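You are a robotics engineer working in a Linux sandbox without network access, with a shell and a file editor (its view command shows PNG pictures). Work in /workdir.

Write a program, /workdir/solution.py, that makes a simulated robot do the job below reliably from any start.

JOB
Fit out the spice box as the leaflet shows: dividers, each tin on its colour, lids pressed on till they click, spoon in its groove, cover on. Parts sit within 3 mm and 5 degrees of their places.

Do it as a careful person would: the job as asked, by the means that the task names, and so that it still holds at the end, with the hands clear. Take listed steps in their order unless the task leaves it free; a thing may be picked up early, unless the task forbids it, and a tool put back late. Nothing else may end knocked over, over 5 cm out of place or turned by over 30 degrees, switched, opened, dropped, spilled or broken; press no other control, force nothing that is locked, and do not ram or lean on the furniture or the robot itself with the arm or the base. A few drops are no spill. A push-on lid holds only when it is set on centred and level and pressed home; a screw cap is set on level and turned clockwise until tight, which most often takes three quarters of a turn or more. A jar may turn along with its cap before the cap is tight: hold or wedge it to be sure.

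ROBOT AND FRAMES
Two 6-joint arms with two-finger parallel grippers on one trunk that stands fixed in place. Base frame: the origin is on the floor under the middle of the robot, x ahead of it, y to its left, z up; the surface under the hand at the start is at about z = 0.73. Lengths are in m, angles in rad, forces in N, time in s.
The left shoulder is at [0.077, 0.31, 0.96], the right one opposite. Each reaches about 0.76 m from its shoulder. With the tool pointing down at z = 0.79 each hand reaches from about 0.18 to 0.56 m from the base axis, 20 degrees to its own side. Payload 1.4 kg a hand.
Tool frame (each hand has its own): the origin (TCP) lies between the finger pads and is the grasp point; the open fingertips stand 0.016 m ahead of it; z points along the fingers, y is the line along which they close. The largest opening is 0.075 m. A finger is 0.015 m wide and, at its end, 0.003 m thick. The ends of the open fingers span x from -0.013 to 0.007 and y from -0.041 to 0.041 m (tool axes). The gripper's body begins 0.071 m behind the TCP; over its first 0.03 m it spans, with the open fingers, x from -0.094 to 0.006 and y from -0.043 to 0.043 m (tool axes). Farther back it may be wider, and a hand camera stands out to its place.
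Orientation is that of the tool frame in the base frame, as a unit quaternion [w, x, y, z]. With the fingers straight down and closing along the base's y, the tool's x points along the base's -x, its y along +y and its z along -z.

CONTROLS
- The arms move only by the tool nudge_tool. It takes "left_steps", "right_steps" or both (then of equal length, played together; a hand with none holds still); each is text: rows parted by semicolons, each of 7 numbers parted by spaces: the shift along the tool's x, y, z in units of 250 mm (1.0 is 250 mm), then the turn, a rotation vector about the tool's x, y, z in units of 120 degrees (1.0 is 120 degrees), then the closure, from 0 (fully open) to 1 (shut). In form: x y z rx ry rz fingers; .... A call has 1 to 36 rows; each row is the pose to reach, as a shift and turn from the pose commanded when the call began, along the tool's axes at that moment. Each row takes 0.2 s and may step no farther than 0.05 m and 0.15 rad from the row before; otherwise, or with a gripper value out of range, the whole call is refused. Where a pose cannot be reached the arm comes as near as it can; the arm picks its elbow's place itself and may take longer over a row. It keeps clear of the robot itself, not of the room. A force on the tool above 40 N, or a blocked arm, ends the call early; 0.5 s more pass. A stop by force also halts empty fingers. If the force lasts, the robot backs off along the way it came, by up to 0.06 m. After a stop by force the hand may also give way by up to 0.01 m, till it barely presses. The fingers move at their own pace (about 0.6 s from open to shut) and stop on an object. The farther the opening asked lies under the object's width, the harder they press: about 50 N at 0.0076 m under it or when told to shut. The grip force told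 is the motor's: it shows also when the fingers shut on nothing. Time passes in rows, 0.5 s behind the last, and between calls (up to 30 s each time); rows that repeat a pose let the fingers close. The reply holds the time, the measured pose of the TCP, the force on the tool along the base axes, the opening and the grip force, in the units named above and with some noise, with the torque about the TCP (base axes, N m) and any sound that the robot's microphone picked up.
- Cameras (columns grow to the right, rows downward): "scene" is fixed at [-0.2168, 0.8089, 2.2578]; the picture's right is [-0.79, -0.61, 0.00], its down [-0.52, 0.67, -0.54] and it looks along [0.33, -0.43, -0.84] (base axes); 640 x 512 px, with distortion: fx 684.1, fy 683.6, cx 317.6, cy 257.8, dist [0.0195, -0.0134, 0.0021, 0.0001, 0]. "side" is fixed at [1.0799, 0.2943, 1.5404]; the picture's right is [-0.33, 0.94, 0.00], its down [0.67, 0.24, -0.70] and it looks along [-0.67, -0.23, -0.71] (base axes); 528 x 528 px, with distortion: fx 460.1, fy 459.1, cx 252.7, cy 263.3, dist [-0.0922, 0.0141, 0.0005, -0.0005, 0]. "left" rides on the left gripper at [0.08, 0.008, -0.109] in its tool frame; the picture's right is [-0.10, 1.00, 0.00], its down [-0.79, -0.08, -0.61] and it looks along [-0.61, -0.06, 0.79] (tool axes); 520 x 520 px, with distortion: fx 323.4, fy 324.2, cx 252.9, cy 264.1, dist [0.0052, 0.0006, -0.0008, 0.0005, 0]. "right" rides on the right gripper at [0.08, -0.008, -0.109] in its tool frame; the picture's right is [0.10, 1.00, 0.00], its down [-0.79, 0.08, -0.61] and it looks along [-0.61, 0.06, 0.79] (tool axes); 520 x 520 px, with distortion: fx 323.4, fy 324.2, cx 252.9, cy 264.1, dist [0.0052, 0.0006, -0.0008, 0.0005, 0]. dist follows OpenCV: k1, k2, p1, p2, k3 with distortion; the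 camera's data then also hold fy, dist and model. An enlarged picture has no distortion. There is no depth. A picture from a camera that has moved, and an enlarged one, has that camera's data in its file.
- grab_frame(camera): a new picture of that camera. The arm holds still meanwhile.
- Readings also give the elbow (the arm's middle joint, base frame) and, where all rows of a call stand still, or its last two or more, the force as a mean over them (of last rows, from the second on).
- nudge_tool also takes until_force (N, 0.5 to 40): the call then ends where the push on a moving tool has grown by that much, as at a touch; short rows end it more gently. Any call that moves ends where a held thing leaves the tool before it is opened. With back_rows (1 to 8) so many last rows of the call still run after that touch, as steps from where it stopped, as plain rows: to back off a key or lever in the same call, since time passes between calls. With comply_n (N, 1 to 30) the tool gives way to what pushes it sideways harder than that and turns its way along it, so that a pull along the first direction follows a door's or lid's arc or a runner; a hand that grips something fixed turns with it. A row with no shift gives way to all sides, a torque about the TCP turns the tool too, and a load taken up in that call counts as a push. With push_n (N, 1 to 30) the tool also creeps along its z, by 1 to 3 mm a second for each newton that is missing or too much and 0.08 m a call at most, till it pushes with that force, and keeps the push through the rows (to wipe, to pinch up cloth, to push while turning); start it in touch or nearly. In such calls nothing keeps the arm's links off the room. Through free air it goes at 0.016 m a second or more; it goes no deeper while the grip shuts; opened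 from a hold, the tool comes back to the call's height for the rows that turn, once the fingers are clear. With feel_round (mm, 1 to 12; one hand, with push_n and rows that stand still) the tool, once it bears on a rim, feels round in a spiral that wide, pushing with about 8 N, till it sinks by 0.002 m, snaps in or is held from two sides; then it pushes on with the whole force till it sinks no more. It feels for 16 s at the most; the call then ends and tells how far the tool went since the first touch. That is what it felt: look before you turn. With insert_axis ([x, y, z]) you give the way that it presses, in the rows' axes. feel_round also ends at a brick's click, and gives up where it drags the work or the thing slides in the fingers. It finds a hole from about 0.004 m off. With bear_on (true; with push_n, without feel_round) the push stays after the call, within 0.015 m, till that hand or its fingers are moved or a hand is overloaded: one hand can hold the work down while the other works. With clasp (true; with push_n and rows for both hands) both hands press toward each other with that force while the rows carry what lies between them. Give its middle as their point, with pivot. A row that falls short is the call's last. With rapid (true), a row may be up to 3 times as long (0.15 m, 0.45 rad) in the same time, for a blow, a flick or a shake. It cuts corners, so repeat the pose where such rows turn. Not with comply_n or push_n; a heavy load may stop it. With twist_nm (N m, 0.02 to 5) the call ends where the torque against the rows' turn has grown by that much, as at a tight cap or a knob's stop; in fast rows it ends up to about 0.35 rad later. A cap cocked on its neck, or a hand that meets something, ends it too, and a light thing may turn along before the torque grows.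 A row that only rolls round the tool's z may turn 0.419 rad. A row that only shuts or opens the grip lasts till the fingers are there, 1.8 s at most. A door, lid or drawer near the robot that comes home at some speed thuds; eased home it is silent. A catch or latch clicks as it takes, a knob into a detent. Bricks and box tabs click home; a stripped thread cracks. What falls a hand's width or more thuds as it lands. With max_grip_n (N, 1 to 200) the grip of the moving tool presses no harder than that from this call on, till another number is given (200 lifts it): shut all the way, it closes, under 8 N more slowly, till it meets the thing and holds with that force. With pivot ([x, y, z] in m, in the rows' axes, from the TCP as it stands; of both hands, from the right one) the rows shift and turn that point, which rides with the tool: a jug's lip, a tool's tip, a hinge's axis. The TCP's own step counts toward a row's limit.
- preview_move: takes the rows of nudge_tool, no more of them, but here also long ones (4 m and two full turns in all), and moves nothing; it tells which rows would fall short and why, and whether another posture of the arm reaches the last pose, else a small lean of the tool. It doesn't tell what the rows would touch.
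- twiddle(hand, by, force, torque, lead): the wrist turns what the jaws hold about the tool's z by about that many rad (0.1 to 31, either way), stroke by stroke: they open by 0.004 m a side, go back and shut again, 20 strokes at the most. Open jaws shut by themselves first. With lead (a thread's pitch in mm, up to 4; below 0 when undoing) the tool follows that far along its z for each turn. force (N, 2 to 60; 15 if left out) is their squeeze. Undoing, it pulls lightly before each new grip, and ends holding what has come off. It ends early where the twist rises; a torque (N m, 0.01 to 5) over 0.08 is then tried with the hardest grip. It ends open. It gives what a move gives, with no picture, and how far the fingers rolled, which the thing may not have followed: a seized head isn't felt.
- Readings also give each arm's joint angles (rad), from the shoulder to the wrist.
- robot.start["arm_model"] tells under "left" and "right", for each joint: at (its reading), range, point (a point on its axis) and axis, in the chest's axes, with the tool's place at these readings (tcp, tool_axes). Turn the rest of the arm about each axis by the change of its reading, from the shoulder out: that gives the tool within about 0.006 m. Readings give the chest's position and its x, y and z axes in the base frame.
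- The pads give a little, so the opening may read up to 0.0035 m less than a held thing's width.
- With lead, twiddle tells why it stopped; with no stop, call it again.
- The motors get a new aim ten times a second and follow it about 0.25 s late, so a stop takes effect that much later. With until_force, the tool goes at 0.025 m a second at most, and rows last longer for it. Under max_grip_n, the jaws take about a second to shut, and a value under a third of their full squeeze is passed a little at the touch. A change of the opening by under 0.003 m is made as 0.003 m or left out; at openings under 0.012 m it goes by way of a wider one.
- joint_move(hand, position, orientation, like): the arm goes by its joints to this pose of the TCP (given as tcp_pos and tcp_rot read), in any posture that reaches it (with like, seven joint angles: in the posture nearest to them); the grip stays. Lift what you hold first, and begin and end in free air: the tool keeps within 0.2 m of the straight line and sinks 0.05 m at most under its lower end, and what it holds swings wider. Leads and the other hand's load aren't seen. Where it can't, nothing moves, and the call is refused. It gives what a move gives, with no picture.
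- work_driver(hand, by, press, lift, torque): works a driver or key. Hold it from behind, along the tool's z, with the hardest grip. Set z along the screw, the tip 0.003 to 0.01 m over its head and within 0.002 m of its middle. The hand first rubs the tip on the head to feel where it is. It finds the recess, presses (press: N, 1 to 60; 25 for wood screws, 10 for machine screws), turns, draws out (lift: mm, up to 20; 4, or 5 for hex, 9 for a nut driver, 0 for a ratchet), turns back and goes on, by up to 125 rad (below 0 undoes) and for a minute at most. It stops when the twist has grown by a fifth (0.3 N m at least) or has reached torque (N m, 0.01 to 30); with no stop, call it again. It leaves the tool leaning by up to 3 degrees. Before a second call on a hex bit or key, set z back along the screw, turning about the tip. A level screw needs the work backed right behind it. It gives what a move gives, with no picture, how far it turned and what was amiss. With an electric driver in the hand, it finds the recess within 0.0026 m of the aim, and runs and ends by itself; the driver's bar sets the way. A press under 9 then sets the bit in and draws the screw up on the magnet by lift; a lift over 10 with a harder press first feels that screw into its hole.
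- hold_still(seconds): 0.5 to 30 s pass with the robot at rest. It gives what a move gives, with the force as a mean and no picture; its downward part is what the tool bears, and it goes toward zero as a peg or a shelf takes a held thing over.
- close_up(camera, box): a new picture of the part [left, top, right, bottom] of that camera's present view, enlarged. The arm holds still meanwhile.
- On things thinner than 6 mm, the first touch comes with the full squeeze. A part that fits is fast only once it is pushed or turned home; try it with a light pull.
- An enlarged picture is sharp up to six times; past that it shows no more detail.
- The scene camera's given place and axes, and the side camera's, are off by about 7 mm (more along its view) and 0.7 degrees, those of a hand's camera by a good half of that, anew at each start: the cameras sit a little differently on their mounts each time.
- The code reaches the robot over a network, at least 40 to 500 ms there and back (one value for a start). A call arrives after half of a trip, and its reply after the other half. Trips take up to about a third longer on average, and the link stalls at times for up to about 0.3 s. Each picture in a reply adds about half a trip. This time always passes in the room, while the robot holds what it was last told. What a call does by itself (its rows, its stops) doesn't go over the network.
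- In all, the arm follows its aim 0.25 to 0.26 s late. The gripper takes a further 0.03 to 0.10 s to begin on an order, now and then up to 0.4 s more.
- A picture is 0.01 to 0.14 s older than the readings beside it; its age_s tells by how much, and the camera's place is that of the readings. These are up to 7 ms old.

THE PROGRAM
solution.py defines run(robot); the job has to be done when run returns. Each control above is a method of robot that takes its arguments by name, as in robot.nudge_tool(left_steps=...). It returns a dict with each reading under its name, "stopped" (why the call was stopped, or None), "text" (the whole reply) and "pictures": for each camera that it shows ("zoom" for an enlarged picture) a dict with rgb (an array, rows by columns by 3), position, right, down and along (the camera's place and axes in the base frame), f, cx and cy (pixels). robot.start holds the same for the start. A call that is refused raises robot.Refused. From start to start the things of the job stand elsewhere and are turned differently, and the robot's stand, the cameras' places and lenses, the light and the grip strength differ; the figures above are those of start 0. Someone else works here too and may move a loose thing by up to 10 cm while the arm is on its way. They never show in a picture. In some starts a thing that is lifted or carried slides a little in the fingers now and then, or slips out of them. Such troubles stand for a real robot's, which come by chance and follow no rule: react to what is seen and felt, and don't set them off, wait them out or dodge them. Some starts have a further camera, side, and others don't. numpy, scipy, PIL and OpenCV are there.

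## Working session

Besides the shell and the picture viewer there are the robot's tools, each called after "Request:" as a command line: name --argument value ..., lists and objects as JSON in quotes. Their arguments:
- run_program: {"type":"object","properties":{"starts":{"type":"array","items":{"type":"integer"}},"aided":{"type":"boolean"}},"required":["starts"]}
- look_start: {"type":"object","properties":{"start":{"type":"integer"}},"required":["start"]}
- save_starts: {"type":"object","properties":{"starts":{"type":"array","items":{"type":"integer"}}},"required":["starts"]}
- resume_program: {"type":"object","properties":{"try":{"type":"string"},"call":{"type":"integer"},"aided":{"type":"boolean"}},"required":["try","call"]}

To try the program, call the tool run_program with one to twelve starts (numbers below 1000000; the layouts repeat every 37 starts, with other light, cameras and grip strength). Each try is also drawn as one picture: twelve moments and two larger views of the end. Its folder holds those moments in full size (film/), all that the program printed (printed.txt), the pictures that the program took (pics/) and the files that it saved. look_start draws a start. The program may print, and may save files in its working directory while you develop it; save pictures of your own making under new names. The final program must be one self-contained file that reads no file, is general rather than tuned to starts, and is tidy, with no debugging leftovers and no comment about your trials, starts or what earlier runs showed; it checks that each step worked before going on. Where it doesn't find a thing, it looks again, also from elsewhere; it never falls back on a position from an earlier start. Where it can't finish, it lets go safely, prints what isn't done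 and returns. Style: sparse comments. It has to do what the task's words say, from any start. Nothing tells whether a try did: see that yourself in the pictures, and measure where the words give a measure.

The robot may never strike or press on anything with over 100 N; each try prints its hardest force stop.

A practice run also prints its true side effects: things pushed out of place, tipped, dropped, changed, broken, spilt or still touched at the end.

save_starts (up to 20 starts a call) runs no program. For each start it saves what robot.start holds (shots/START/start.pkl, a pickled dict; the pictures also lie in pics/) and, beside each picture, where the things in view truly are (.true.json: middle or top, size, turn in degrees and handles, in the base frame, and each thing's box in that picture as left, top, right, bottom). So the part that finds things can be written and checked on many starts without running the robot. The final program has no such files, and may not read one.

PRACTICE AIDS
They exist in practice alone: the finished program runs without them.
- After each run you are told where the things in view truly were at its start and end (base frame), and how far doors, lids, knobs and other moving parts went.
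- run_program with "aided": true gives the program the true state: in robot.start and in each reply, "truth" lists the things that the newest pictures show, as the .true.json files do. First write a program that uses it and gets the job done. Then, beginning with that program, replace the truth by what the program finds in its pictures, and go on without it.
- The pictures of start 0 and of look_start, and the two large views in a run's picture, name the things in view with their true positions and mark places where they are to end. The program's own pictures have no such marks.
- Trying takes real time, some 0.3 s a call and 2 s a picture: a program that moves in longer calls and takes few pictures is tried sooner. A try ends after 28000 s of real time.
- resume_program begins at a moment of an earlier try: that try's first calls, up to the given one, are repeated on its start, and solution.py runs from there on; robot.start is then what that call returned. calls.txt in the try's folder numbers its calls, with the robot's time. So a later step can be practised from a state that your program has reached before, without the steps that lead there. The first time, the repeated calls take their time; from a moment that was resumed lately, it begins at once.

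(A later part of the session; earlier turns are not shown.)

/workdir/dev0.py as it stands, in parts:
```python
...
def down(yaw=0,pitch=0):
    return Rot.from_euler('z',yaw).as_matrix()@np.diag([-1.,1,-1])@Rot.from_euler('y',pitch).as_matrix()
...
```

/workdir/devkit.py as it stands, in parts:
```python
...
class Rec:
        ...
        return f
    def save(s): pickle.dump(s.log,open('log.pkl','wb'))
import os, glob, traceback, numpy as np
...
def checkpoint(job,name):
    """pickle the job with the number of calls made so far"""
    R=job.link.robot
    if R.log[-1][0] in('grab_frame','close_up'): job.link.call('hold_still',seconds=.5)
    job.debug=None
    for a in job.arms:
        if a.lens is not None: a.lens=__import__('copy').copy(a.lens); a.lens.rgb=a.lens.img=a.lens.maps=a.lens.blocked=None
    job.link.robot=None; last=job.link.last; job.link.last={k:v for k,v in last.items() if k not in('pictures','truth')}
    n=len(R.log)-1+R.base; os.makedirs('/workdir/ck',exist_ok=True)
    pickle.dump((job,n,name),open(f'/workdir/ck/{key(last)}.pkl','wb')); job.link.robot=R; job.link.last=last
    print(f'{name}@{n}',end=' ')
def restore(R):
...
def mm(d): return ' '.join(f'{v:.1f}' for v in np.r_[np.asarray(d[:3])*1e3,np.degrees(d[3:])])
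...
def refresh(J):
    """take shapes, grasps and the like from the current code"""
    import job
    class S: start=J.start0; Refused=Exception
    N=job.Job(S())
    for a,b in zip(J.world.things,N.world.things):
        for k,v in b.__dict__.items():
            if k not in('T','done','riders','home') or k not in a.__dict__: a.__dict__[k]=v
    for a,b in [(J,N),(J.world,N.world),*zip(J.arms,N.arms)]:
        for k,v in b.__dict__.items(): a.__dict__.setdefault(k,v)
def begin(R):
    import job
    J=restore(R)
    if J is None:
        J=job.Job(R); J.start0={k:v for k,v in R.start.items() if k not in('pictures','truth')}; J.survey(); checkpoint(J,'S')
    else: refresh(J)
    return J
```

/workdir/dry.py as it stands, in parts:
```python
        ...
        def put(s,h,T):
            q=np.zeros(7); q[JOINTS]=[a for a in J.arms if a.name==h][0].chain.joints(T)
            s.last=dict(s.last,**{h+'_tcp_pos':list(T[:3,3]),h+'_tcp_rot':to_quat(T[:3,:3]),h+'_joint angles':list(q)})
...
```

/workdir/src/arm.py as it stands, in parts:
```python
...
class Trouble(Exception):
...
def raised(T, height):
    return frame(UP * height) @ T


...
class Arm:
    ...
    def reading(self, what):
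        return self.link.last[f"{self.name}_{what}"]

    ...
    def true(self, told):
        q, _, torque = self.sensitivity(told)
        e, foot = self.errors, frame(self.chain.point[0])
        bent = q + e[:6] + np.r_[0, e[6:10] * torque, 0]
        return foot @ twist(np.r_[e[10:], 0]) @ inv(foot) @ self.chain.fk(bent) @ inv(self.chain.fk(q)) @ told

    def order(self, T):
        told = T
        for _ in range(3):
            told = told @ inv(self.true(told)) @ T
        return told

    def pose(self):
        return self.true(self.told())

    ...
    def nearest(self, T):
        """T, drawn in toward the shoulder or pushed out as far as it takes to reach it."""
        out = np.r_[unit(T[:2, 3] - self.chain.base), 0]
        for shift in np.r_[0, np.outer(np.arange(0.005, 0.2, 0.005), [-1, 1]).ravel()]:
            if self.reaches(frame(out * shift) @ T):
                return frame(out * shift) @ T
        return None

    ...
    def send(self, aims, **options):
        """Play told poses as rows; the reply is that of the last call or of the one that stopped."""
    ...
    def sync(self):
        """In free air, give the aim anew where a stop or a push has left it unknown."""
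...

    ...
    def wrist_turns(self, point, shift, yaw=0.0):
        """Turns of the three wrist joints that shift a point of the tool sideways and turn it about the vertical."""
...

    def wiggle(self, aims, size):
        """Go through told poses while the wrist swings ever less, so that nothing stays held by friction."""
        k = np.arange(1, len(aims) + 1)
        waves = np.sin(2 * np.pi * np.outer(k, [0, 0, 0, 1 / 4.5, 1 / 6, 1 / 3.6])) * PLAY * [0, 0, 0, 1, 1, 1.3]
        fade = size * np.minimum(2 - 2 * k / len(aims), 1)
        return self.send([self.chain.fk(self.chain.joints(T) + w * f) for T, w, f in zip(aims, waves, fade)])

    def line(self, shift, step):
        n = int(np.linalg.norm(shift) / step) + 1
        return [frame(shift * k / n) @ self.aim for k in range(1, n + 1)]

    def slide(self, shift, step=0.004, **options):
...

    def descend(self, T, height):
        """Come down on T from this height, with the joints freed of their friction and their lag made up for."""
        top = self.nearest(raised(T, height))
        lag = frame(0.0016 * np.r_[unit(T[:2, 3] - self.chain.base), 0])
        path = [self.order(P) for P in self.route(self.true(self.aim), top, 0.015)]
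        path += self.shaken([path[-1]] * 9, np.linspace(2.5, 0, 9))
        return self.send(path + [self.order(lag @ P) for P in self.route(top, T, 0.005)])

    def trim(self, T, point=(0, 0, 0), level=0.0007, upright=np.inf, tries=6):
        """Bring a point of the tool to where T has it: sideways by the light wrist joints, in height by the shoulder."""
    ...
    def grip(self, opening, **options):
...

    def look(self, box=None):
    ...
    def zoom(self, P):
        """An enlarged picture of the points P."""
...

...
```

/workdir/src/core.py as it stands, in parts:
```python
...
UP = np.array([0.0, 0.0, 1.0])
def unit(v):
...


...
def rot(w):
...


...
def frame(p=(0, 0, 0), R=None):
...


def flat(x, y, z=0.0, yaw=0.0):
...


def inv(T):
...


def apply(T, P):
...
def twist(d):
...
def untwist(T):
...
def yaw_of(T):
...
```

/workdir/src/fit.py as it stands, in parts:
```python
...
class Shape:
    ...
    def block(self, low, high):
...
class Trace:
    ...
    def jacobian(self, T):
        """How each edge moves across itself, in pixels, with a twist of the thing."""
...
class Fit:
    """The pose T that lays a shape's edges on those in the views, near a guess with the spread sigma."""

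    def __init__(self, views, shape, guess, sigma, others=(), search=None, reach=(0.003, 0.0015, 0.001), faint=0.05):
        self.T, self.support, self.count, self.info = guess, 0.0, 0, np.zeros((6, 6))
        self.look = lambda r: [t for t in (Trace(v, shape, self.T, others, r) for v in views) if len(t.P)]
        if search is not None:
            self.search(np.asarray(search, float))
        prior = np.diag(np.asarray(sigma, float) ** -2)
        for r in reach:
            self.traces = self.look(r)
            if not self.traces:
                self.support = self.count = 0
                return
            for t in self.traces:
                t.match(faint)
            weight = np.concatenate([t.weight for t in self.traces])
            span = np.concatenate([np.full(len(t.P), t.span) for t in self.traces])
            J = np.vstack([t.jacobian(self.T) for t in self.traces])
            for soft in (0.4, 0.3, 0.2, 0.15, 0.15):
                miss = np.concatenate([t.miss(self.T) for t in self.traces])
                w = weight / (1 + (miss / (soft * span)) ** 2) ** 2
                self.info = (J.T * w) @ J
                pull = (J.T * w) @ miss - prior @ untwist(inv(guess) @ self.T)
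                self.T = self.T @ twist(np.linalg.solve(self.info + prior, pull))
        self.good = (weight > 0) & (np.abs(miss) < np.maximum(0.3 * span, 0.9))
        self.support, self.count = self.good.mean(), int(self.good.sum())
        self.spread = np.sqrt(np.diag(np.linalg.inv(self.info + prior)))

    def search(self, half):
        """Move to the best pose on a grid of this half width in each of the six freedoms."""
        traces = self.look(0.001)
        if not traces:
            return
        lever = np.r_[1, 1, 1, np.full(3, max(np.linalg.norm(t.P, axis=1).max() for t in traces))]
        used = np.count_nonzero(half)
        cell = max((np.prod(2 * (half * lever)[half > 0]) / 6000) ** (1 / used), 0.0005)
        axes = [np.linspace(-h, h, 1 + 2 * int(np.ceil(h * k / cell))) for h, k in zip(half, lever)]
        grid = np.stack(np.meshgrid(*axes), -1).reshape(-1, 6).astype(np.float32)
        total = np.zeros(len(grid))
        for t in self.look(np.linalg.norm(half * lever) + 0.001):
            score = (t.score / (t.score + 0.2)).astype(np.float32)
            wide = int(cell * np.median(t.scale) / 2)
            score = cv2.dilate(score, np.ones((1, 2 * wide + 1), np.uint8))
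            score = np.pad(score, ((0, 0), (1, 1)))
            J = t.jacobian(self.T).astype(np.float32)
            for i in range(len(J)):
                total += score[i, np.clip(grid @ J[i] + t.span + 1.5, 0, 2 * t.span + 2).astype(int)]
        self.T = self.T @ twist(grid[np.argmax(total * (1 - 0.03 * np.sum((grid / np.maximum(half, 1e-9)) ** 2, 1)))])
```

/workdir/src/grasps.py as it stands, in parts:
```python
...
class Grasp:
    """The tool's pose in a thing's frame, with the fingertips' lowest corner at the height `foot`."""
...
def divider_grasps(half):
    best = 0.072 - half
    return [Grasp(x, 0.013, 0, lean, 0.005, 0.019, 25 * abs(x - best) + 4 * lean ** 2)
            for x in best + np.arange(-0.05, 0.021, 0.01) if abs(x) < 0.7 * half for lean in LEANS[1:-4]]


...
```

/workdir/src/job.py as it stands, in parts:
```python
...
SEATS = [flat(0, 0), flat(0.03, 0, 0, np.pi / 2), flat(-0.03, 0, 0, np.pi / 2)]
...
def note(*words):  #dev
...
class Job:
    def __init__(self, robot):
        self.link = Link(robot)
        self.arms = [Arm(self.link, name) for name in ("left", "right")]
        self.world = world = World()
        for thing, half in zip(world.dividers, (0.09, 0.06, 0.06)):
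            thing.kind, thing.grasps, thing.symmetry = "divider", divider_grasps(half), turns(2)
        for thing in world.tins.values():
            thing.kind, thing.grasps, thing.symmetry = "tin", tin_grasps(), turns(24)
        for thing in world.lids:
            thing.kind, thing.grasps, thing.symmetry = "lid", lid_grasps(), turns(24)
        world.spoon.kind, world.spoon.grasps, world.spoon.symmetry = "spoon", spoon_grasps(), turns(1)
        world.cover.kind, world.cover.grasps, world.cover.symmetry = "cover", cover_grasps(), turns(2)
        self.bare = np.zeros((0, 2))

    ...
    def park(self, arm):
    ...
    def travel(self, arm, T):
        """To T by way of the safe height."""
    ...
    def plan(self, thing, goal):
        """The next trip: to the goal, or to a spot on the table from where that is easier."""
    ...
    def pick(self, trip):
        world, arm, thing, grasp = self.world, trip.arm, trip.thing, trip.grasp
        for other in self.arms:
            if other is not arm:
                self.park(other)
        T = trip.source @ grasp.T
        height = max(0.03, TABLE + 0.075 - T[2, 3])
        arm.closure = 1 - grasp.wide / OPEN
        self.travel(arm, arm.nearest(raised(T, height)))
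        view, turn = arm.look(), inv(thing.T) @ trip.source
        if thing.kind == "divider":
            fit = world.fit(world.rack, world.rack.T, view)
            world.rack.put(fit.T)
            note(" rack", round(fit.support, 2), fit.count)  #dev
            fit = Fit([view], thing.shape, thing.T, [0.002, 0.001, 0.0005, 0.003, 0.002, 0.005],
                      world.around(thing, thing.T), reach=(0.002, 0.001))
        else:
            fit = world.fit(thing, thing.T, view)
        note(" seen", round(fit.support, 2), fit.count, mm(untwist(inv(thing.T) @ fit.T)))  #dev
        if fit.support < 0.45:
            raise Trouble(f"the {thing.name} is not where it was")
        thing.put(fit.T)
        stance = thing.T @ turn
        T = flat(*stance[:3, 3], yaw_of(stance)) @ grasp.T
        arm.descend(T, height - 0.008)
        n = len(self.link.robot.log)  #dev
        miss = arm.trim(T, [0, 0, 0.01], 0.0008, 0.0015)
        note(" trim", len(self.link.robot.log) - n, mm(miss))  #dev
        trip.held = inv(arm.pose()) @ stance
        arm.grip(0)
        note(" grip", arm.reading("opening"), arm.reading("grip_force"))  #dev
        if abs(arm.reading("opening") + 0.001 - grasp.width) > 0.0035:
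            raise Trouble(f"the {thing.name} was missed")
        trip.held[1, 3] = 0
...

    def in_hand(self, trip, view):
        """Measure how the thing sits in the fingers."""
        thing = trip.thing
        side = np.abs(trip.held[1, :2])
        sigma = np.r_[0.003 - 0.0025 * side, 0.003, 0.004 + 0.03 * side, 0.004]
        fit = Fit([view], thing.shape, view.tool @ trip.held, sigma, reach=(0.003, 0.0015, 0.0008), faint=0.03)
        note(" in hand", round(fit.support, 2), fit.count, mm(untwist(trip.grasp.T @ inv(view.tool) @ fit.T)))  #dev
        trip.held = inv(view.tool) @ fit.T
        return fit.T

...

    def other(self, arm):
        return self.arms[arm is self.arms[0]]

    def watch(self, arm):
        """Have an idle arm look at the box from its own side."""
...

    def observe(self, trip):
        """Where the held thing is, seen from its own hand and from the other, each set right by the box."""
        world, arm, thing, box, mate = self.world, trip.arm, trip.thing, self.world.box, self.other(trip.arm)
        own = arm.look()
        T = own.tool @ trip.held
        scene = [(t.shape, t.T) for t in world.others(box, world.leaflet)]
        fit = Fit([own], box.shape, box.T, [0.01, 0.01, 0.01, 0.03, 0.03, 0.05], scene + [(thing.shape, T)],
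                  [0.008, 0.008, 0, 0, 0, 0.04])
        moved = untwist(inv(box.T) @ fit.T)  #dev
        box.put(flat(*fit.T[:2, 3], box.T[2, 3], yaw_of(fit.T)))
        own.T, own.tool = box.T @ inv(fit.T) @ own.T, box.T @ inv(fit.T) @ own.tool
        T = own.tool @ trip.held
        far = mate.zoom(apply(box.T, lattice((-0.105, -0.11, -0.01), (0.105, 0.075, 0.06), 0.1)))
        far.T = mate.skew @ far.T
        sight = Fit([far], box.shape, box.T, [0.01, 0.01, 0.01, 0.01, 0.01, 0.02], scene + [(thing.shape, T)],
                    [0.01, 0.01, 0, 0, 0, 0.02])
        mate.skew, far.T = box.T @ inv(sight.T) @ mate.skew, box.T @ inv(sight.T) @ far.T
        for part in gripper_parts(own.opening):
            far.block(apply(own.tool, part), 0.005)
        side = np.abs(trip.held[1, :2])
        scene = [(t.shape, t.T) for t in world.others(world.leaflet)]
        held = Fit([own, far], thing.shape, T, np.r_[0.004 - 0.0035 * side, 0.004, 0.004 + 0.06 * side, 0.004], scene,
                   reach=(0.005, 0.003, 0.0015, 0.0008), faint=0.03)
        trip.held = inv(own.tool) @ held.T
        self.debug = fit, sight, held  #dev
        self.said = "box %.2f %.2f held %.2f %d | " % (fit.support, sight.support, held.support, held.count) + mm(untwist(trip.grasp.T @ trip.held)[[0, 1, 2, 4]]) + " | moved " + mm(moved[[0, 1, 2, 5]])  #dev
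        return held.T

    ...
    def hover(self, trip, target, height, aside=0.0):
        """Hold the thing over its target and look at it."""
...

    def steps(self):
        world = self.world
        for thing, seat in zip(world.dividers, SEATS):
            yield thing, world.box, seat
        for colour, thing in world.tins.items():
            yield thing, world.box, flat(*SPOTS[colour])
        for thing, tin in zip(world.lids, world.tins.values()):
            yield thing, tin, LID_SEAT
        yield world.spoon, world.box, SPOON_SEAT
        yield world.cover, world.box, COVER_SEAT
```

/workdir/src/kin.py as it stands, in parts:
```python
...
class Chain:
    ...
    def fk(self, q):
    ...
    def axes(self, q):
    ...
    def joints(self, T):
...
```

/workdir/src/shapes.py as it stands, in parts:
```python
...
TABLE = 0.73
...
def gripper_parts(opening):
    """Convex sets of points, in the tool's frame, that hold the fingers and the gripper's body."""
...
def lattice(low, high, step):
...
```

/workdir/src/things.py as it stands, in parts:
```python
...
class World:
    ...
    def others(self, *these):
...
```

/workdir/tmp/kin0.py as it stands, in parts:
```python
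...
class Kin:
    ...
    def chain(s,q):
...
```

View /workdir/tmp/o3.jpg

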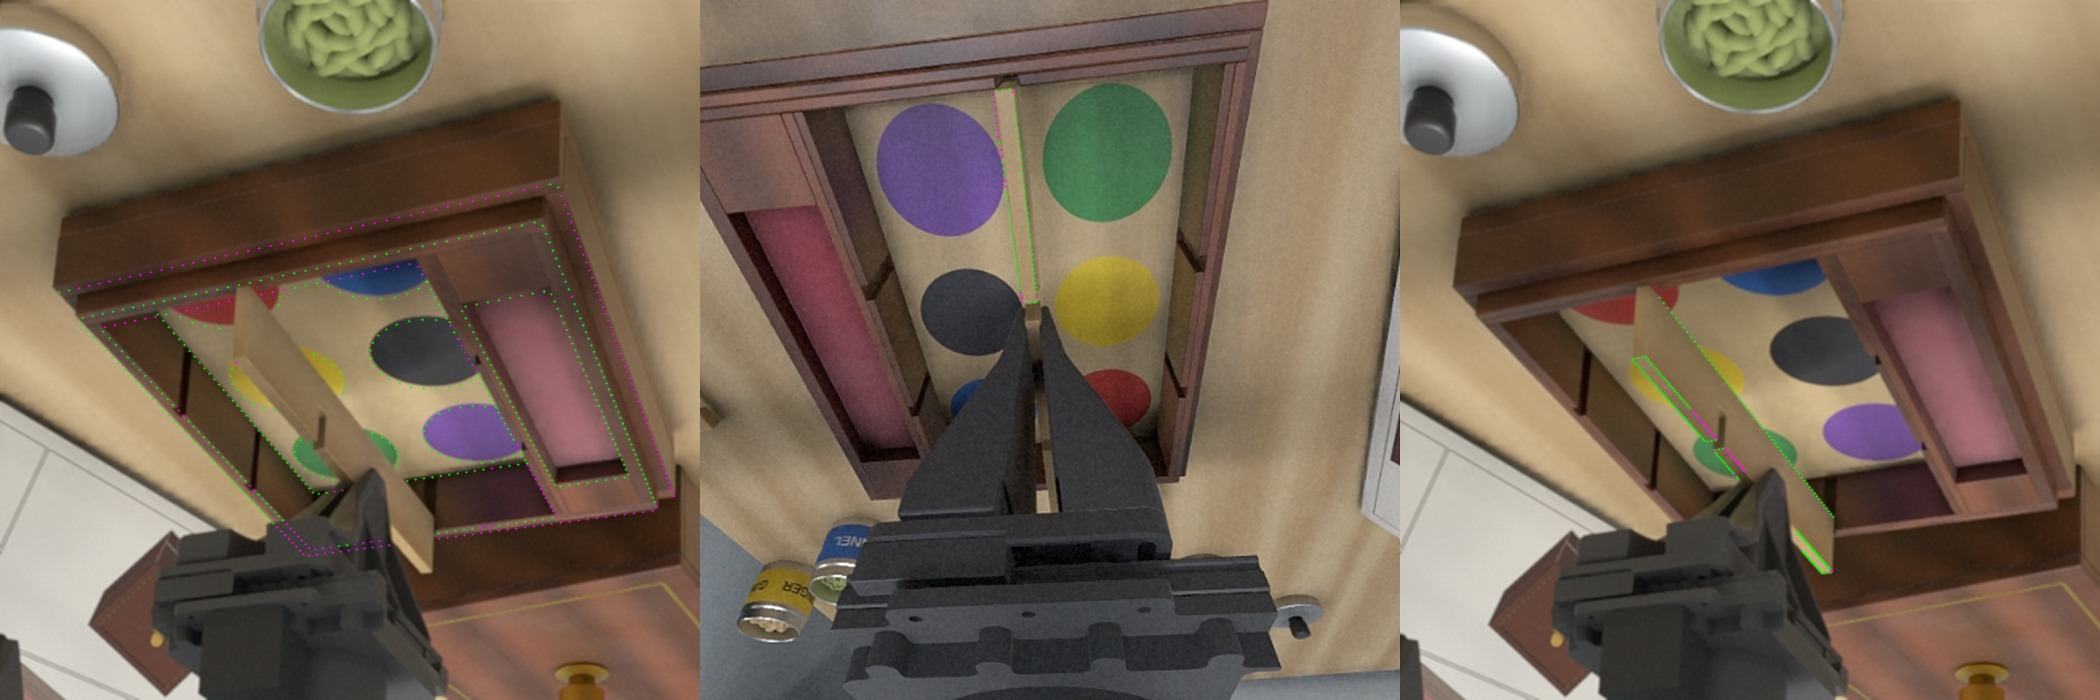

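```bash
cd /workdir && ./py - <<'E'
s=open('src/arm.py').read()
a=s.index('    def wiggle('); b=s.index('    def line(')
s=s[:a]+'''    def wiggle(self, aims, point, axes, sizes):
        """Go through told poses while the wrist sways a point along two level axes and about the vertical."""
        k = np.arange(1, len(aims) + 1)
        turns = np.array([self.wrist_turns(point, axes[:3, 0]), self.wrist_turns(point, axes[:3, 1]),
                          self.wrist_turns(point, 0 * UP, 1)])
        waves = np.sin(2 * np.pi * np.outer(k, [1 / 4.3, 1 / 8, 1 / 5.5])) * sizes @ turns
        fade = np.minimum((len(aims) - k) / 6, 1)
        return self.send([self.chain.fk(self.chain.joints(T) + w * f) for T, w, f in zip(aims, waves, fade)])

'''+s[b:]
open('src/arm.py','w').write(s)
s=open('src/job.py').read()
s=s.replace('''scene,
                   reach=(0.005, 0.003, 0.0015, 0.0008), faint=0.03)''','''scene,
                   np.r_[0.003 * side[::-1].round(), 0.005, 0.08 * side.round(), 0], (0.002, 0.0012, 0.0008), 0.03)''')
open('src/job.py','w').write(s)
s=open('src/grasps.py').read()
s=s.replace("Grasp(x, 0.013, 0, lean","Grasp(x, 0.004, 0, lean")
open('src/grasps.py','w').write(s)
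E
cat > solution.py <<'E'
import sys; sys.path.insert(0,'/workdir')
from devkit import *
from job import *
from dv import drawfit, show
@harness
def run(R):
    J=begin(R); W=J.world; box=W.box; thing=W.dividers[0]; half=.09
    trip=J.plan(thing,box.T@SEATS[0]); seat=inv(box.T)@trip.target; arm=trip.arm
    J.pick(trip); J.watch(J.other(arm)); J.other(arm).look()
    view,T=J.hover(trip,box.T@seat,.05)
    E=np.array([[-half,0,0],[half,0,0]]); n=[0]
    def meas(tag):
        T=J.observe(trip); X=inv(box.T@seat)@T; e=apply(X,E)-E
        tr={t['name']:t for t in R.log[-1][2].get('truth',[])}
        note(tag,'aim %.1f'%(1e3*(arm.true(arm.aim)@trip.held)[2,3]-740),'A',mm(e[0]),'B',mm(e[1]),'|',J.said[19:],'| F',arm.reading('wrist_force')[2],'true',round(tr['long divider']['centre'][2]*1e3-753) if 'long divider' in tr else None)
        return T,X,e
    for trial in range(5):
        note('trial')
        meas('hover'); bias=np.zeros(3)
        arm.descend(raised(box.T@seat@inv(trip.held),.031),.012)
        for step in range(10):
            T,X,e=meas(str(step)); target=box.T@seat; high=e[:,2].max(); foot=trip.held[:3,3]
            if high<.0012: break
            if high<.0268:
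                goal=arm.order(raised(target,max(X[2,3]-.012,-.005))@inv(trip.held)); d=untwist(inv(arm.aim)@goal)
                arm.wiggle([arm.aim@twist(d*min(1,k/9)) for k in range(1,13)],foot,target,[.002,.002,.012])
                continue
            bias-=(.5 if step else .7)*np.r_[X[:2,3],yaw_of(X)]
            pitch=np.clip(untwist(X)[4],-.02,.02)*(e[:,2].min()<.0265)
            P=target@flat(*bias[:2],.029-half*abs(pitch),bias[2])@frame(R=rot([0,pitch,0]))@inv(trip.held)
            lag=.0016*np.r_[unit(P[:2,3]-arm.chain.base),0]
            arm.wiggle([arm.order(frame(lag-UP*.007*min(1,k/24))@P) for k in range(1,31)],foot,target,[.0025,.005,.026])
        arm.slide(UP*(.045-(arm.true(arm.aim)@trip.held)[2,3]+.74),.003)
E
```

```text
(no output)
```

Request:
resume_program --try "020_start3" --call 40 --aided true

```text
start 3: the program ran to its end; ended at 253 s after 107 calls; force stops 0; side effects: spice long is still touched; picture: runs/024_start3/film.png
truly, at the start (base frame, m): spice box middle [0.477, 0.09, 0.749], turned -90.0 degrees; long divider middle [0.389, 0.352, 0.749], turned -81.0 degrees; short divider middle [0.356, 0.347, 0.749], turned -81.0 degrees; short divider middle [0.322, 0.342, 0.749], turned -81.0 degrees; cardamom tin middle [0.448, -0.384, 0.751], turned -5.0 degrees; ginger tin middle [0.326, -0.01, 0.751], turned -125.0 degrees; cinnamon tin middle [0.435, -0.19, 0.751], turned 177.0 degrees; cloves tin middle [0.312, -0.254, 0.751], turned -123.0 degrees; pepper tin middle [0.381, -0.107, 0.751], turned -37.0 degrees; fennel tin middle [0.463, -0.259, 0.751], turned 92.0 degrees; steel spice spoon middle [0.486, -0.057, 0.733], turned 163.0 degrees; spice box cover middle [0.551, 0.431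, 0.768], turned -178.0 degrees; tin lid middle [0.338, -0.38, 0.742], turned -9.0 degrees; tin lid middle [0.54, -0.2, 0.742], turned -116.0 degrees; tin lid middle [0.532, -0.352, 0.742], turned -12.0 degrees; tin lid middle [0.599, -0.091, 0.742], turned -86.0 degrees
truly, at the end (base frame, m): spice box middle [0.477, 0.09, 0.749], turned -90.0 degrees; long divider middle [0.495, 0.09, 0.793], turned 90.0 degrees; short divider middle [0.356, 0.347, 0.749], turned -82.0 degrees; short divider middle [0.322, 0.342, 0.749], turned -82.0 degrees; cardamom tin middle [0.448, -0.384, 0.751], turned -5.0 degrees; ginger tin middle [0.326, -0.01, 0.751], turned -125.0 degrees; cinnamon tin middle [0.435, -0.19, 0.751], turned 177.0 degrees; cloves tin middle [0.312, -0.254, 0.751], turned -123.0 degrees; pepper tin middle [0.381, -0.107, 0.751], turned -37.0 degrees; fennel tin middle [0.463, -0.259, 0.751], turned 92.0 degrees; steel spice spoon middle [0.486, -0.057, 0.733], turned 163.0 degrees; spice box cover middle [0.551, 0.431, 0.768], turned -178.0 degrees; tin lid middle [0.338, -0.38, 0.742], turned -9.0 degrees; tin lid middle [0.54, -0.2, 0.742], turned -116.0 degrees; tin lid middle [0.532, -0.352, 0.742], turned -12.0 degrees; tin lid middle [0.599, -0.091, 0.742], turned -86.0 degrees
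restored, off by 0.0003
```

```bash
cd /workdir && cat runs/024_start3/notes.txt
```

```text
 rack 0.83 346
 seen 0.9 217 -0.5 0.1 -0.2 -0.0 0.0 -0.1
 trim 5 0.4 -0.1 0.2 0.1
 grip 0.0043 56.3
 in hand 0.92 70 0.4 -0.3 0.2 -0.7 -0.3 0.0
trial
hover aim 50.1 A -5.2 -3.6 53.6 B -5.2 -1.8 53.0 | 0.77 219 | 0.1 -0.2 0.3 0.2 | moved 1.4 0.0 -0.7 -0.1 | F 2.2 true 53
0 aim 30.9 A 0.0 0.8 34.9 B 0.0 0.4 35.3 | 0.90 239 | 0.1 -0.2 0.2 0.2 | moved -1.0 0.2 -0.7 0.2 | F 2.2 true 35
1 aim 22.1 A 0.1 2.5 28.3 B 0.1 2.1 27.6 | 0.86 205 | 0.1 -0.2 0.3 0.2 | moved -0.5 0.2 -1.2 0.1 | F 5.2 true 28
2 aim 21.9 A -0.5 -0.3 20.0 B -0.5 -0.5 20.4 | 0.87 202 | 0.1 -0.1 0.2 0.1 | moved 0.3 0.4 0.5 -0.0 | F -0.7 true 20
3 aim 8.1 A -0.4 -0.0 10.7 B -0.4 0.1 10.8 | 0.78 179 | 0.0 0.0 0.1 0.2 | moved 0.0 0.1 -0.7 -0.0 | F 1.3 true 11
4 aim -1.5 A -0.2 -0.5 -0.4 B -0.3 -0.6 1.1 | 0.93 163 | 0.5 -0.1 -0.1 -0.4 | moved -0.1 0.1 -0.7 0.0 | F 0.5 true 1
trial
hover aim 45.5 A -0.4 -0.5 40.2 B -0.4 -0.4 40.7 | 0.80 226 | 0.3 -0.1 0.4 -0.1 | moved -0.2 0.1 1.1 -0.0 | F -3.2 true 40
0 aim 30.8 A -1.8 1.5 34.5 B -1.8 2.0 33.8 | 0.88 236 | 0.2 0.1 0.3 0.2 | moved 1.4 -1.1 -0.8 -0.2 | F 2.2 true 34
1 aim 21.2 A 0.3 1.6 27.9 B 0.1 0.1 19.2 | 0.88 206 | -0.4 -0.0 -0.5 2.1 | moved -0.9 0.7 -0.5 0.2 | F 6.5 true 24
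2 aim 20.6 A -0.3 0.5 24.5 B -0.4 0.5 20.5 | 0.90 234 | -0.3 0.1 -0.1 1.9 | moved 0.7 -0.2 -0.7 -0.1 | F 1.0 true 23
3 aim 10.3 A -0.5 -0.3 9.1 B -0.5 -0.1 8.4 | 0.80 184 | -0.2 0.2 -0.3 1.8 | moved -1.1 0.7 0.2 0.1 | F -0.6 true 9
4 aim -3.6 A -0.1 -0.3 -1.4 B -0.1 -0.5 0.5 | 0.96 160 | 0.2 0.1 -0.6 1.2 | moved -0.4 0.2 -0.7 0.0 | F 2.9 true 0
trial
hover aim 45.7 A -0.5 -0.4 40.9 B -0.5 -0.3 40.8 | 0.85 240 | -0.2 0.1 0.2 1.9 | moved 0.4 -0.2 1.1 -0.0 | F -2.8 true 41
0 aim 30.7 A -0.5 0.7 34.2 B -0.5 1.0 33.8 | 0.85 241 | -0.3 0.2 -0.1 2.0 | moved 0.1 -0.2 -0.7 -0.0 | F 2.3 true 34
1 aim 22.0 A -0.3 -0.3 20.7 B -0.3 -0.3 22.7 | 0.90 237 | -0.1 0.2 -0.1 1.5 | moved 1.0 -0.2 0.1 -0.1 | F -0.9 true 22
2 aim 9.5 A -0.5 -0.2 11.0 B -0.5 -0.3 12.3 | 0.85 219 | -0.2 0.2 -0.3 1.5 | moved -0.1 -0.0 -0.5 -0.0 | F 1.1 true 12
3 aim -0.4 A 0.1 -0.2 1.4 B 0.0 -0.5 3.6 | 0.83 185 | 0.3 0.2 -0.3 1.1 | moved 0.8 -0.3 -0.6 -0.1 | F 1.3 true 3
4 aim -5.7 A 0.1 0.3 -3.0 B 0.1 -0.1 0.9 | 0.86 152 | 0.2 0.1 -1.0 0.2 | moved -0.5 0.3 -1.2 0.1 | F 5.2 true 0
trial
hover aim 46.0 A -0.4 -0.2 41.2 B -0.4 -0.5 41.1 | 0.87 244 | -0.2 0.2 0.1 1.5 | moved 0.4 -0.4 1.2 -0.1 | F -2.9 true 41
0 aim 30.9 A 0.6 0.5 35.4 B 0.5 -0.2 35.1 | 0.89 251 | -0.2 0.3 0.0 1.6 | moved -1.3 0.7 -0.7 0.2 | F 2.0 true 35
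1 aim 21.6 A -0.9 0.8 27.3 B -0.9 0.7 21.8 | 0.89 231 | -0.6 0.2 -0.4 3.1 | moved -0.4 0.3 -0.7 0.1 | F 1.7 true 25
2 aim 20.2 A -0.6 0.3 22.9 B -0.6 0.3 19.5 | 0.91 234 | -0.6 0.2 -0.4 3.1 | moved 0.4 -0.1 -0.3 -0.0 | F 0.8 true 21
3 aim 9.1 A -0.5 -0.2 8.3 B -0.5 0.0 8.3 | 0.83 202 | -0.5 0.3 -0.5 2.9 | moved -0.6 0.4 0.2 0.1 | F -1.9 true 9
4 aim -4.0 A -0.6 -0.2 -1.1 B -0.6 -0.2 0.2 | 0.95 157 | -0.6 0.3 -0.8 2.5 | moved 0.3 0.0 -0.9 -0.0 | F 3.9 true 0
trial
hover aim 45.4 A -0.9 -0.8 39.9 B -0.9 -0.6 39.5 | 0.82 233 | -0.6 0.2 -0.3 3.1 | moved 0.3 -0.6 1.2 -0.1 | F -2.7 true 40
0 aim 31.1 A -1.1 0.1 35.4 B -1.1 0.5 35.1 | 0.88 247 | -0.6 0.3 -0.2 3.1 | moved 0.1 -0.0 -0.9 -0.0 | F 1.9 true 35
1 aim 21.8 A 1.3 2.5 27.9 B 1.3 3.3 27.8 | 0.89 245 | -0.6 0.2 -0.3 3.2 | moved 0.3 -0.4 -1.3 -0.1 | F 4.9 true 28
2 aim 22.2 A 1.5 0.7 22.0 B 1.4 -0.8 27.8 | 0.90 248 | -0.3 0.3 -0.1 1.8 | moved 0.6 -0.2 -0.8 -0.0 | F 1.8 true 25
3 aim 20.3 A -0.0 0.3 18.5 B -0.1 0.1 22.7 | 0.88 228 | -0.2 0.2 -0.1 1.7 | moved 0.0 -0.0 -0.3 -0.0 | F -0.3 true 21
4 aim 8.5 A -0.1 0.1 9.0 B -0.1 -0.4 10.8 | 0.81 198 | -0.2 0.3 -0.2 1.6 | moved 0.1 0.0 -0.3 -0.0 | F 1.0 true 10
5 aim -2.2 A 0.0 0.3 -1.3 B 0.0 -0.3 0.6 | 0.88 149 | 0.5 0.2 -0.3 1.1 | moved 0.4 0.2 -0.5 -0.0 | F 2.8 true 0
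```

```bash
cd /workdir && ./py - <<'E'
s=open('src/fit.py').read()
s=s.replace('''    """The pose T that lays a shape's edges on those in the views, near a guess with the spread sigma."""

    def __init__(self, views, shape, guess, sigma, others=(), search=None, reach=(0.003, 0.0015, 0.001), faint=0.05):
''','''    """The pose T that lays a shape's edges on those in the views, near a guess.

    The guess's spread `sigma` and the range to `search` are twists of the frame `about`, given in the shape's.
    """

    def __init__(self, views, shape, guess, sigma, others=(), search=None, reach=(0.003, 0.0015, 0.001), faint=0.05,
                 about=np.eye(4)):
        R = about[:3, :3]
        self.basis = np.block([[R, np.cross(about[:3, 3], R.T).T], [0 * R, R]])
''')
s=s.replace("prior = np.diag(np.asarray(sigma, float) ** -2)","prior = np.linalg.inv(self.basis * np.square(sigma) @ self.basis.T)")
s=s.replace("J = t.jacobian(self.T).astype(np.float32)","J = (t.jacobian(self.T) @ self.basis).astype(np.float32)")
s=s.replace("        self.T = self.T @ twist(grid[np.argmax(total * (1 - 0.03 * np.sum((grid / np.maximum(half, 1e-9)) ** 2, 1)))])",
"""        best = np.argmax(total * (1 - 0.03 * np.sum((grid / np.maximum(half, 1e-9)) ** 2, 1)))
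        self.T = self.T @ twist(self.basis @ grid[best])""")
open('src/fit.py','w').write(s)

s=open('src/job.py').read()
a=s.index('    def in_hand('); b=s.index('    def other(')
s=s[:a]+s[b:]
a=s.index('    def observe('); b=s.index('    def steps(')
s=s[:a]+'''    def views(self, arm, *loose):
        """A picture from this hand and one from the other, each set right by the box, which is placed anew."""
        world, box, mate = self.world, self.world.box, self.other(arm)
        own = arm.look()
        scene = [(t.shape, t.T) for t in world.others(box, world.leaflet)] + [(s, own.tool @ T) for s, T in loose]
        far = mate.zoom(apply(box.T, lattice((-0.105, -0.11, -0.01), (0.105, 0.075, 0.06), 0.1)))
        far.T = mate.skew @ far.T
        for part in gripper_parts(own.opening):
            far.block(apply(own.tool, part), 0.005)
        fit = Fit([own], box.shape, box.T, [0.01, 0.01, 0.004, 0.015, 0.015, 0.05], scene, [0.008, 0.008, 0, 0, 0, 0.04])
        sight = Fit([far], box.shape, box.T, [0.01, 0.01, 0.01, 0.01, 0.01, 0.02], scene, [0.01, 0.01, 0, 0, 0, 0.02])
        self.said = "box %.2f/%d %.2f/%d moved " % (fit.support, fit.count, sight.support, sight.count) + mm(untwist(inv(box.T) @ fit.T))  #dev
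        self.debug = [fit, sight]  #dev
        box.put(flat(*fit.T[:2, 3], box.T[2, 3], yaw_of(fit.T)))
        own.T, own.tool = box.T @ inv(fit.T) @ own.T, box.T @ inv(fit.T) @ own.tool
        mate.skew, far.T = box.T @ inv(sight.T) @ mate.skew, box.T @ inv(sight.T) @ far.T
        return own, far

    def observe(self, trip):
        """The held thing's pose from its seat."""
        world, thing = self.world, trip.thing
        trip.views = views = self.views(trip.arm, (thing.shape, trip.held))
        tool = inv(trip.held)
        pinch = flat(*apply(tool, [0, 0, 0.005]), np.arctan2(-tool[0, 1], tool[1, 1]))
        fit = Fit(views, thing.shape, views[0].tool @ trip.held, [0.004, 0.0006, 0.004, 0.006, 0.06, 0.005],
                  [(t.shape, t.T) for t in world.others(world.leaflet)], [0.003, 0, 0.005, 0, 0.08, 0],
                  (0.002, 0.0012, 0.0008), 0.03, pinch)
        trip.held = inv(views[0].tool) @ fit.T
        X = inv(trip.base.T @ trip.seat) @ fit.T
        self.debug.append(fit)  #dev
        note("  obs", mm(untwist(X)), "| %.2f/%d" % (fit.support, fit.count), mm(untwist(trip.grasp.T @ trip.held)), "|", self.said, "| F", trip.arm.reading("wrist_force")[2], "c", self.link.robot.count())  #dev
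        return X

    def bring(self, thing, base, seat):
        """Carry a thing to its seat on another one."""
        while True:
            trip = self.plan(thing, base.T @ seat)
            note(thing.name, trip.arm.name, "final" if trip.final else "relay", "cost %.2f lean %.0f" % (trip.cost, np.degrees(trip.grasp.lean)), "t", self.link.last["t"], "call", self.link.robot.count())  #dev
            trip.base, trip.seat = base, inv(base.T) @ trip.target
            self.pick(trip)
            if trip.final:
                break
            self.put_down(trip)
        self.watch(self.other(trip.arm))
        getattr(self, "set_" + thing.kind)(trip)
        thing.done = True

    def hover(self, trip, height):
        self.travel(trip.arm, trip.arm.nearest(trip.goal(height)))
        return self.observe(trip)

    def centre(self, trip, height, level=0.0008):
        """Come down to this height over the seat and line the thing up there."""
        arm = trip.arm
        arm.descend(trip.goal(height), min(0.02, max((arm.true(arm.aim) @ inv(trip.goal(height)))[2, 3] - 0.005, 0.002)))
        X = self.observe(trip)
        n = self.link.robot.count()  #dev
        miss = arm.trim(trip.goal(X[2, 3]), trip.held[:3, 3], level)
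        note("  trim", self.link.robot.count() - n, mm(miss))  #dev

    def let_go(self, trip, height=0.035):
        arm = trip.arm
        trip.thing.put(arm.pose() @ trip.held)
        arm.grip(trip.grasp.loose)
        arm.slide(UP * height, 0.008)
        arm.sync()

    def put_down(self, trip):
        arm, thing = trip.arm, trip.thing
        goal = trip.target @ inv(trip.held)
        self.travel(arm, arm.nearest(raised(goal, 0.055)))
        arm.descend(raised(goal, -0.004), 0.03)
        self.let_go(trip)
        thing.put(flat(*thing.T[:2, 3], TABLE, yaw_of(thing.T)))

    def check(self, trip):
        """Where a thing has come to rest, from its seat."""
        world, thing = self.world, trip.thing
        thing.T = None
        views = self.views(trip.arm)
        seat = trip.base.T @ trip.seat
        fit = Fit(views, thing.shape, seat, [0.005, 0.005, 0.005, 0.03, 0.03, 0.05 if len(thing.symmetry) < 3 else 0.001],
                  [(t.shape, t.T) for t in world.others(world.leaflet)], [0.004, 0.004, 0.004, 0, 0, 0], (0.002, 0.0012, 0.0008), 0.03)
        self.debug.append(fit)  #dev
        note("  rests", mm(untwist(inv(seat) @ fit.T)), "| %.2f/%d" % (fit.support, fit.count), self.said, "c", self.link.robot.count())  #dev
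        return inv(seat) @ fit.T

    def fix(self, trip, offset):
        trip.base.riders.append((trip.thing, trip.seat @ offset))
        trip.base.put(trip.base.T)

    def set_divider(self, trip):
        arm, half, bias = trip.arm, trip.thing.half, np.zeros(3)
        self.hover(trip, 0.05)
        arm.descend(trip.goal(0.031), 0.012)
        for step in range(14):
            X = self.observe(trip)
            target, foot = trip.base.T @ trip.seat, trip.held[:3, 3]
            ends = X[2, 3] + half * X[2, 0] * np.array([-1, 1])
            if ends.max() < 0.0012:
                break
            if ends.max() < 0.0268:
                way = untwist(inv(arm.aim) @ arm.order(trip.goal(max(X[2, 3] - 0.012, -0.005))))
                arm.wiggle([arm.aim @ twist(way * min(1, k / 9)) for k in range(1, 13)], foot, target, [0.002, 0.002, 0.012])
                continue
            bias -= 0.6 * np.r_[X[:2, 3], yaw_of(X)]
            pitch = np.clip(untwist(X)[4], -0.02, 0.02) * (ends.min() < 0.0265)
            T = target @ flat(*bias[:2], 0.029 - half * abs(pitch), bias[2]) @ frame(R=rot([0, pitch, 0])) @ inv(trip.held)
            arm.wiggle([arm.order(raised(arm.lag(T), -0.007 * min(1, k / 24))) for k in range(1, 31)],
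                       foot, target, [0.0025, 0.005, 0.026])
        else:
            raise Trouble(f"the {trip.thing.name} does not go into its slots")
        self.let_go(trip, 0.045)
        self.check(trip)
        self.fix(trip, np.eye(4))

    def set_tin(self, trip):
        self.hover(trip, 0.06)
        self.centre(trip, 0.032, 0.0012)
        self.centre(trip, 0.003)
        trip.arm.slide(-UP * 0.006, 0.002)
        self.observe(trip)  #dev
        self.let_go(trip, 0.04)
        self.fix(trip, flat(*self.check(trip)[:2, 3]))

    def set_lid(self, trip):
        world, arm, tin = self.world, trip.arm, trip.base
        self.hover(trip, 0.045)
        fit = Fit(trip.views, tin.shape, tin.T, [0.003, 0.003, 0.001, 0.002, 0.002, 0.001],
                  [(t.shape, t.T) for t in world.others(world.leaflet, tin)] + [(trip.thing.shape, trip.views[0].tool @ trip.held)])
        note("  tin", round(fit.support, 2), fit.count, mm(untwist(inv(tin.T) @ fit.T)))  #dev
        self.centre(trip, 0.009, 0.0005)
        self.observe(trip)
        for k in range(7):
            reply = arm.slide(-UP * 0.006, 0.001)
            note("  push", reply["stopped"], [(k, v) for k, v in reply.items() if not k.startswith(("left", "right", "chest", "text", "truth", "pict", "stop"))])  #dev
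            self.observe(trip)
            if "click" in reply["text"]:
                break
        arm.slide(UP * 0.006 * max(k - 1, 0))
        self.let_go(trip)
        self.check(trip)
        self.fix(trip, np.eye(4))

    def set_spoon(self, trip):
        self.hover(trip, 0.06)
        self.centre(trip, 0.02)
        for k in range(6):
            trip.arm.slide(-UP * 0.005)
            self.observe(trip)
            if trip.arm.reading("wrist_force")[2] > 6:
                break
        self.let_go(trip, 0.065)
        self.check(trip)

    def set_cover(self, trip):
        self.hover(trip, 0.05)
        self.centre(trip, 0.012)
        for k in range(4):
            trip.arm.slide(-UP * 0.005)
            self.observe(trip)
        self.let_go(trip, 0.04)
        self.check(trip)

'''+s[b:]
s=s.replace('''            thing.kind, thing.grasps, thing.symmetry = "divider", divider_grasps(half), turns(2)''','''            thing.kind, thing.grasps, thing.symmetry, thing.half = "divider", divider_grasps(half), turns(2), half''')
s=s.replace('''        for other in self.arms:
            if other is not arm:
                self.park(other)
        T = trip.source @ grasp.T
''','''        T = trip.source @ grasp.T
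        if np.linalg.norm(self.other(arm).pose()[:2, 3] - T[:2, 3]) < 0.3:
            self.park(self.other(arm))
''')
s=s.replace("len(self.link.robot.log)","self.link.robot.count()")
open('src/job.py','w').write(s)

s=open('src/arm.py').read()
s=s.replace('''        lag = frame(0.0016 * np.r_[unit(T[:2, 3] - self.chain.base), 0])
''','').replace("self.order(lag @ P)","self.order(self.lag(P))")
s=s.replace('''    def descend(''','''    def lag(self, T):
        """T, moved out by as much as the hand trails inward on its way down."""
        return frame(0.0016 * np.r_[unit(T[:2, 3] - self.chain.base), 0]) @ T

    def descend(''')
open('src/arm.py','w').write(s)
s=open('src/grasps.py').read()
s+='''
    def goal(self, height=0.0):
        """The tool's pose that holds the thing so high over its seat."""
        return raised(self.base.T @ self.seat @ inv(self.held), height)
'''
open('src/grasps.py','w').write(s)
s=open('devkit.py').read()
s=s.replace("    def save(s):","    def count(s): return len(s.log)-1+s.base\n    def save(s):")
s=s.replace('''        for k,v in b.__dict__.items(): a.__dict__.setdefault(k,v)''','''        for k,v in b.__dict__.items(): a.__dict__.setdefault(k,v)
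    for a in J.arms:
        if a.lens is None: a.look()''')
s=s.replace("print(f'{name}@{n}',end=' ')","print(f'{name}@{n}',end=' ',flush=True)")
open('devkit.py','w').write(s)
E
cat > solution.py <<'E'
import sys; sys.path.insert(0,'/workdir')
from devkit import *
from job import *
@harness
def run(R):
    J=begin(R)
    for i,(thing,base,seat) in enumerate(J.steps()):
        if not thing.done:
            J.bring(thing,base,seat); checkpoint(J,str(i))
    for a in J.arms: J.park(a)
E
./py dry.py 0 2>&1 | tail -5
```

```text
0 lon:Lf0 fir:Lf15 sec:Lf10 red:Rr0 red:Lf20 yel:Lf15 gre:Lf15 blu:Lf10 bla:Rr0 bla:Lf5 pur:Lf25 lid:Rr0 lid:Lf20 lid:Lf25 lid:Lf15 lid:Rf25 lid:Rr5 lid:Lf5 lid:Rr35 lid:Lf5 spo:Lf0 cov:Lf0 33s
```

Request:
resume_program --try "020_start0" --call 40 --aided false

```text
start 0: the program ran to its end; ended at 315 s after 125 calls; force stops 0; side effects: spice cinnamon is still touched; picture: runs/025_start0/film.png
truly, at the start (base frame, m): spice box middle [0.515, 0.132, 0.749], turned -97.0 degrees; long divider middle [0.387, 0.411, 0.749], turned -75.0 degrees; short divider middle [0.355, 0.402, 0.749], turned -75.0 degrees; short divider middle [0.322, 0.393, 0.749], turned -75.0 degrees; cardamom tin middle [0.441, -0.033, 0.751], turned -157.0 degrees; ginger tin middle [0.277, -0.081, 0.751], turned -19.0 degrees; cinnamon tin middle [0.477, -0.176, 0.751], turned -102.0 degrees; cloves tin middle [0.352, -0.193, 0.751], turned 137.0 degrees; pepper tin middle [0.421, -0.284, 0.751], turned -115.0 degrees; fennel tin middle [0.362, -0.037, 0.751], turned 23.0 degrees; steel spice spoon middle [0.339, 0.245, 0.733], turned 124.0 degrees; spice box cover middle [0.528, 0.37, 0.768], turned -88.0 degrees; tin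 lid middle [0.555, -0.028, 0.742], turned 154.0 degrees; tin lid middle [0.39, -0.114, 0.742], turned -167.0 degrees; tin lid middle [0.335, -0.327, 0.742], turned -169.0 degrees; tin lid middle [0.687, -0.237, 0.742], turned -78.0 degrees
truly, at the end (base frame, m): spice box middle [0.515, 0.132, 0.749], turned -97.0 degrees; long divider middle [0.533, 0.13, 0.753], turned 83.0 degrees; short divider middle [0.529, 0.1, 0.753], turned 173.0 degrees; short divider middle [0.536, 0.16, 0.753], turned 173.0 degrees; cardamom tin middle [0.441, -0.033, 0.751], turned -157.0 degrees; ginger tin middle [0.277, -0.081, 0.751], turned -19.0 degrees; cinnamon tin middle [0.293, -0.145, 0.77], turned -86.0 degrees; cloves tin middle [0.352, -0.193, 0.751], turned 137.0 degrees; pepper tin middle [0.421, -0.284, 0.751], turned -115.0 degrees; fennel tin middle [0.362, -0.037, 0.751], turned 23.0 degrees; steel spice spoon middle [0.339, 0.245, 0.733], turned 124.0 degrees; spice box cover middle [0.528, 0.37, 0.768], turned -88.0 degrees; tin lid middle [0.555, -0.028, 0.742], turned 154.0 degrees; tin lid middle [0.39, -0.114, 0.742], turned -167.0 degrees; tin lid middle [0.335, -0.327, 0.742], turned -169.0 degrees; tin lid middle [0.687, -0.237, 0.742], turned -78.0 degrees
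restored, off by 0.0004
0@72 1@108 2@139     self.link.call("joint_move", hand=self.name, position=self.aim[:3, 3].tolist(),
    ~~~~~~~~~~~~~~^^^^^^^^^^^^^^^^^^^^^^^^^^^^^^^^^^^^^^^^^^^^^^^^^^^^^^^^^^^^^^^^^
                   orientation=to_quat(self.aim[:3, :3]), like=self.reading("joint angles"))
                   ^^^^^^^^^^^^^^^^^^^^^^^^^^^^^^^^^^^^^^^^^^^^^^^^^^^^^^^^^^^^^^^^^^^^^^^^^
  File "/workdir/src/arm.py", line 32, in call
    raise Trouble(f"{control} was refused: {refusal}")
arm.Trouble: joint_move was refused: it found no way there; nothing moved
```

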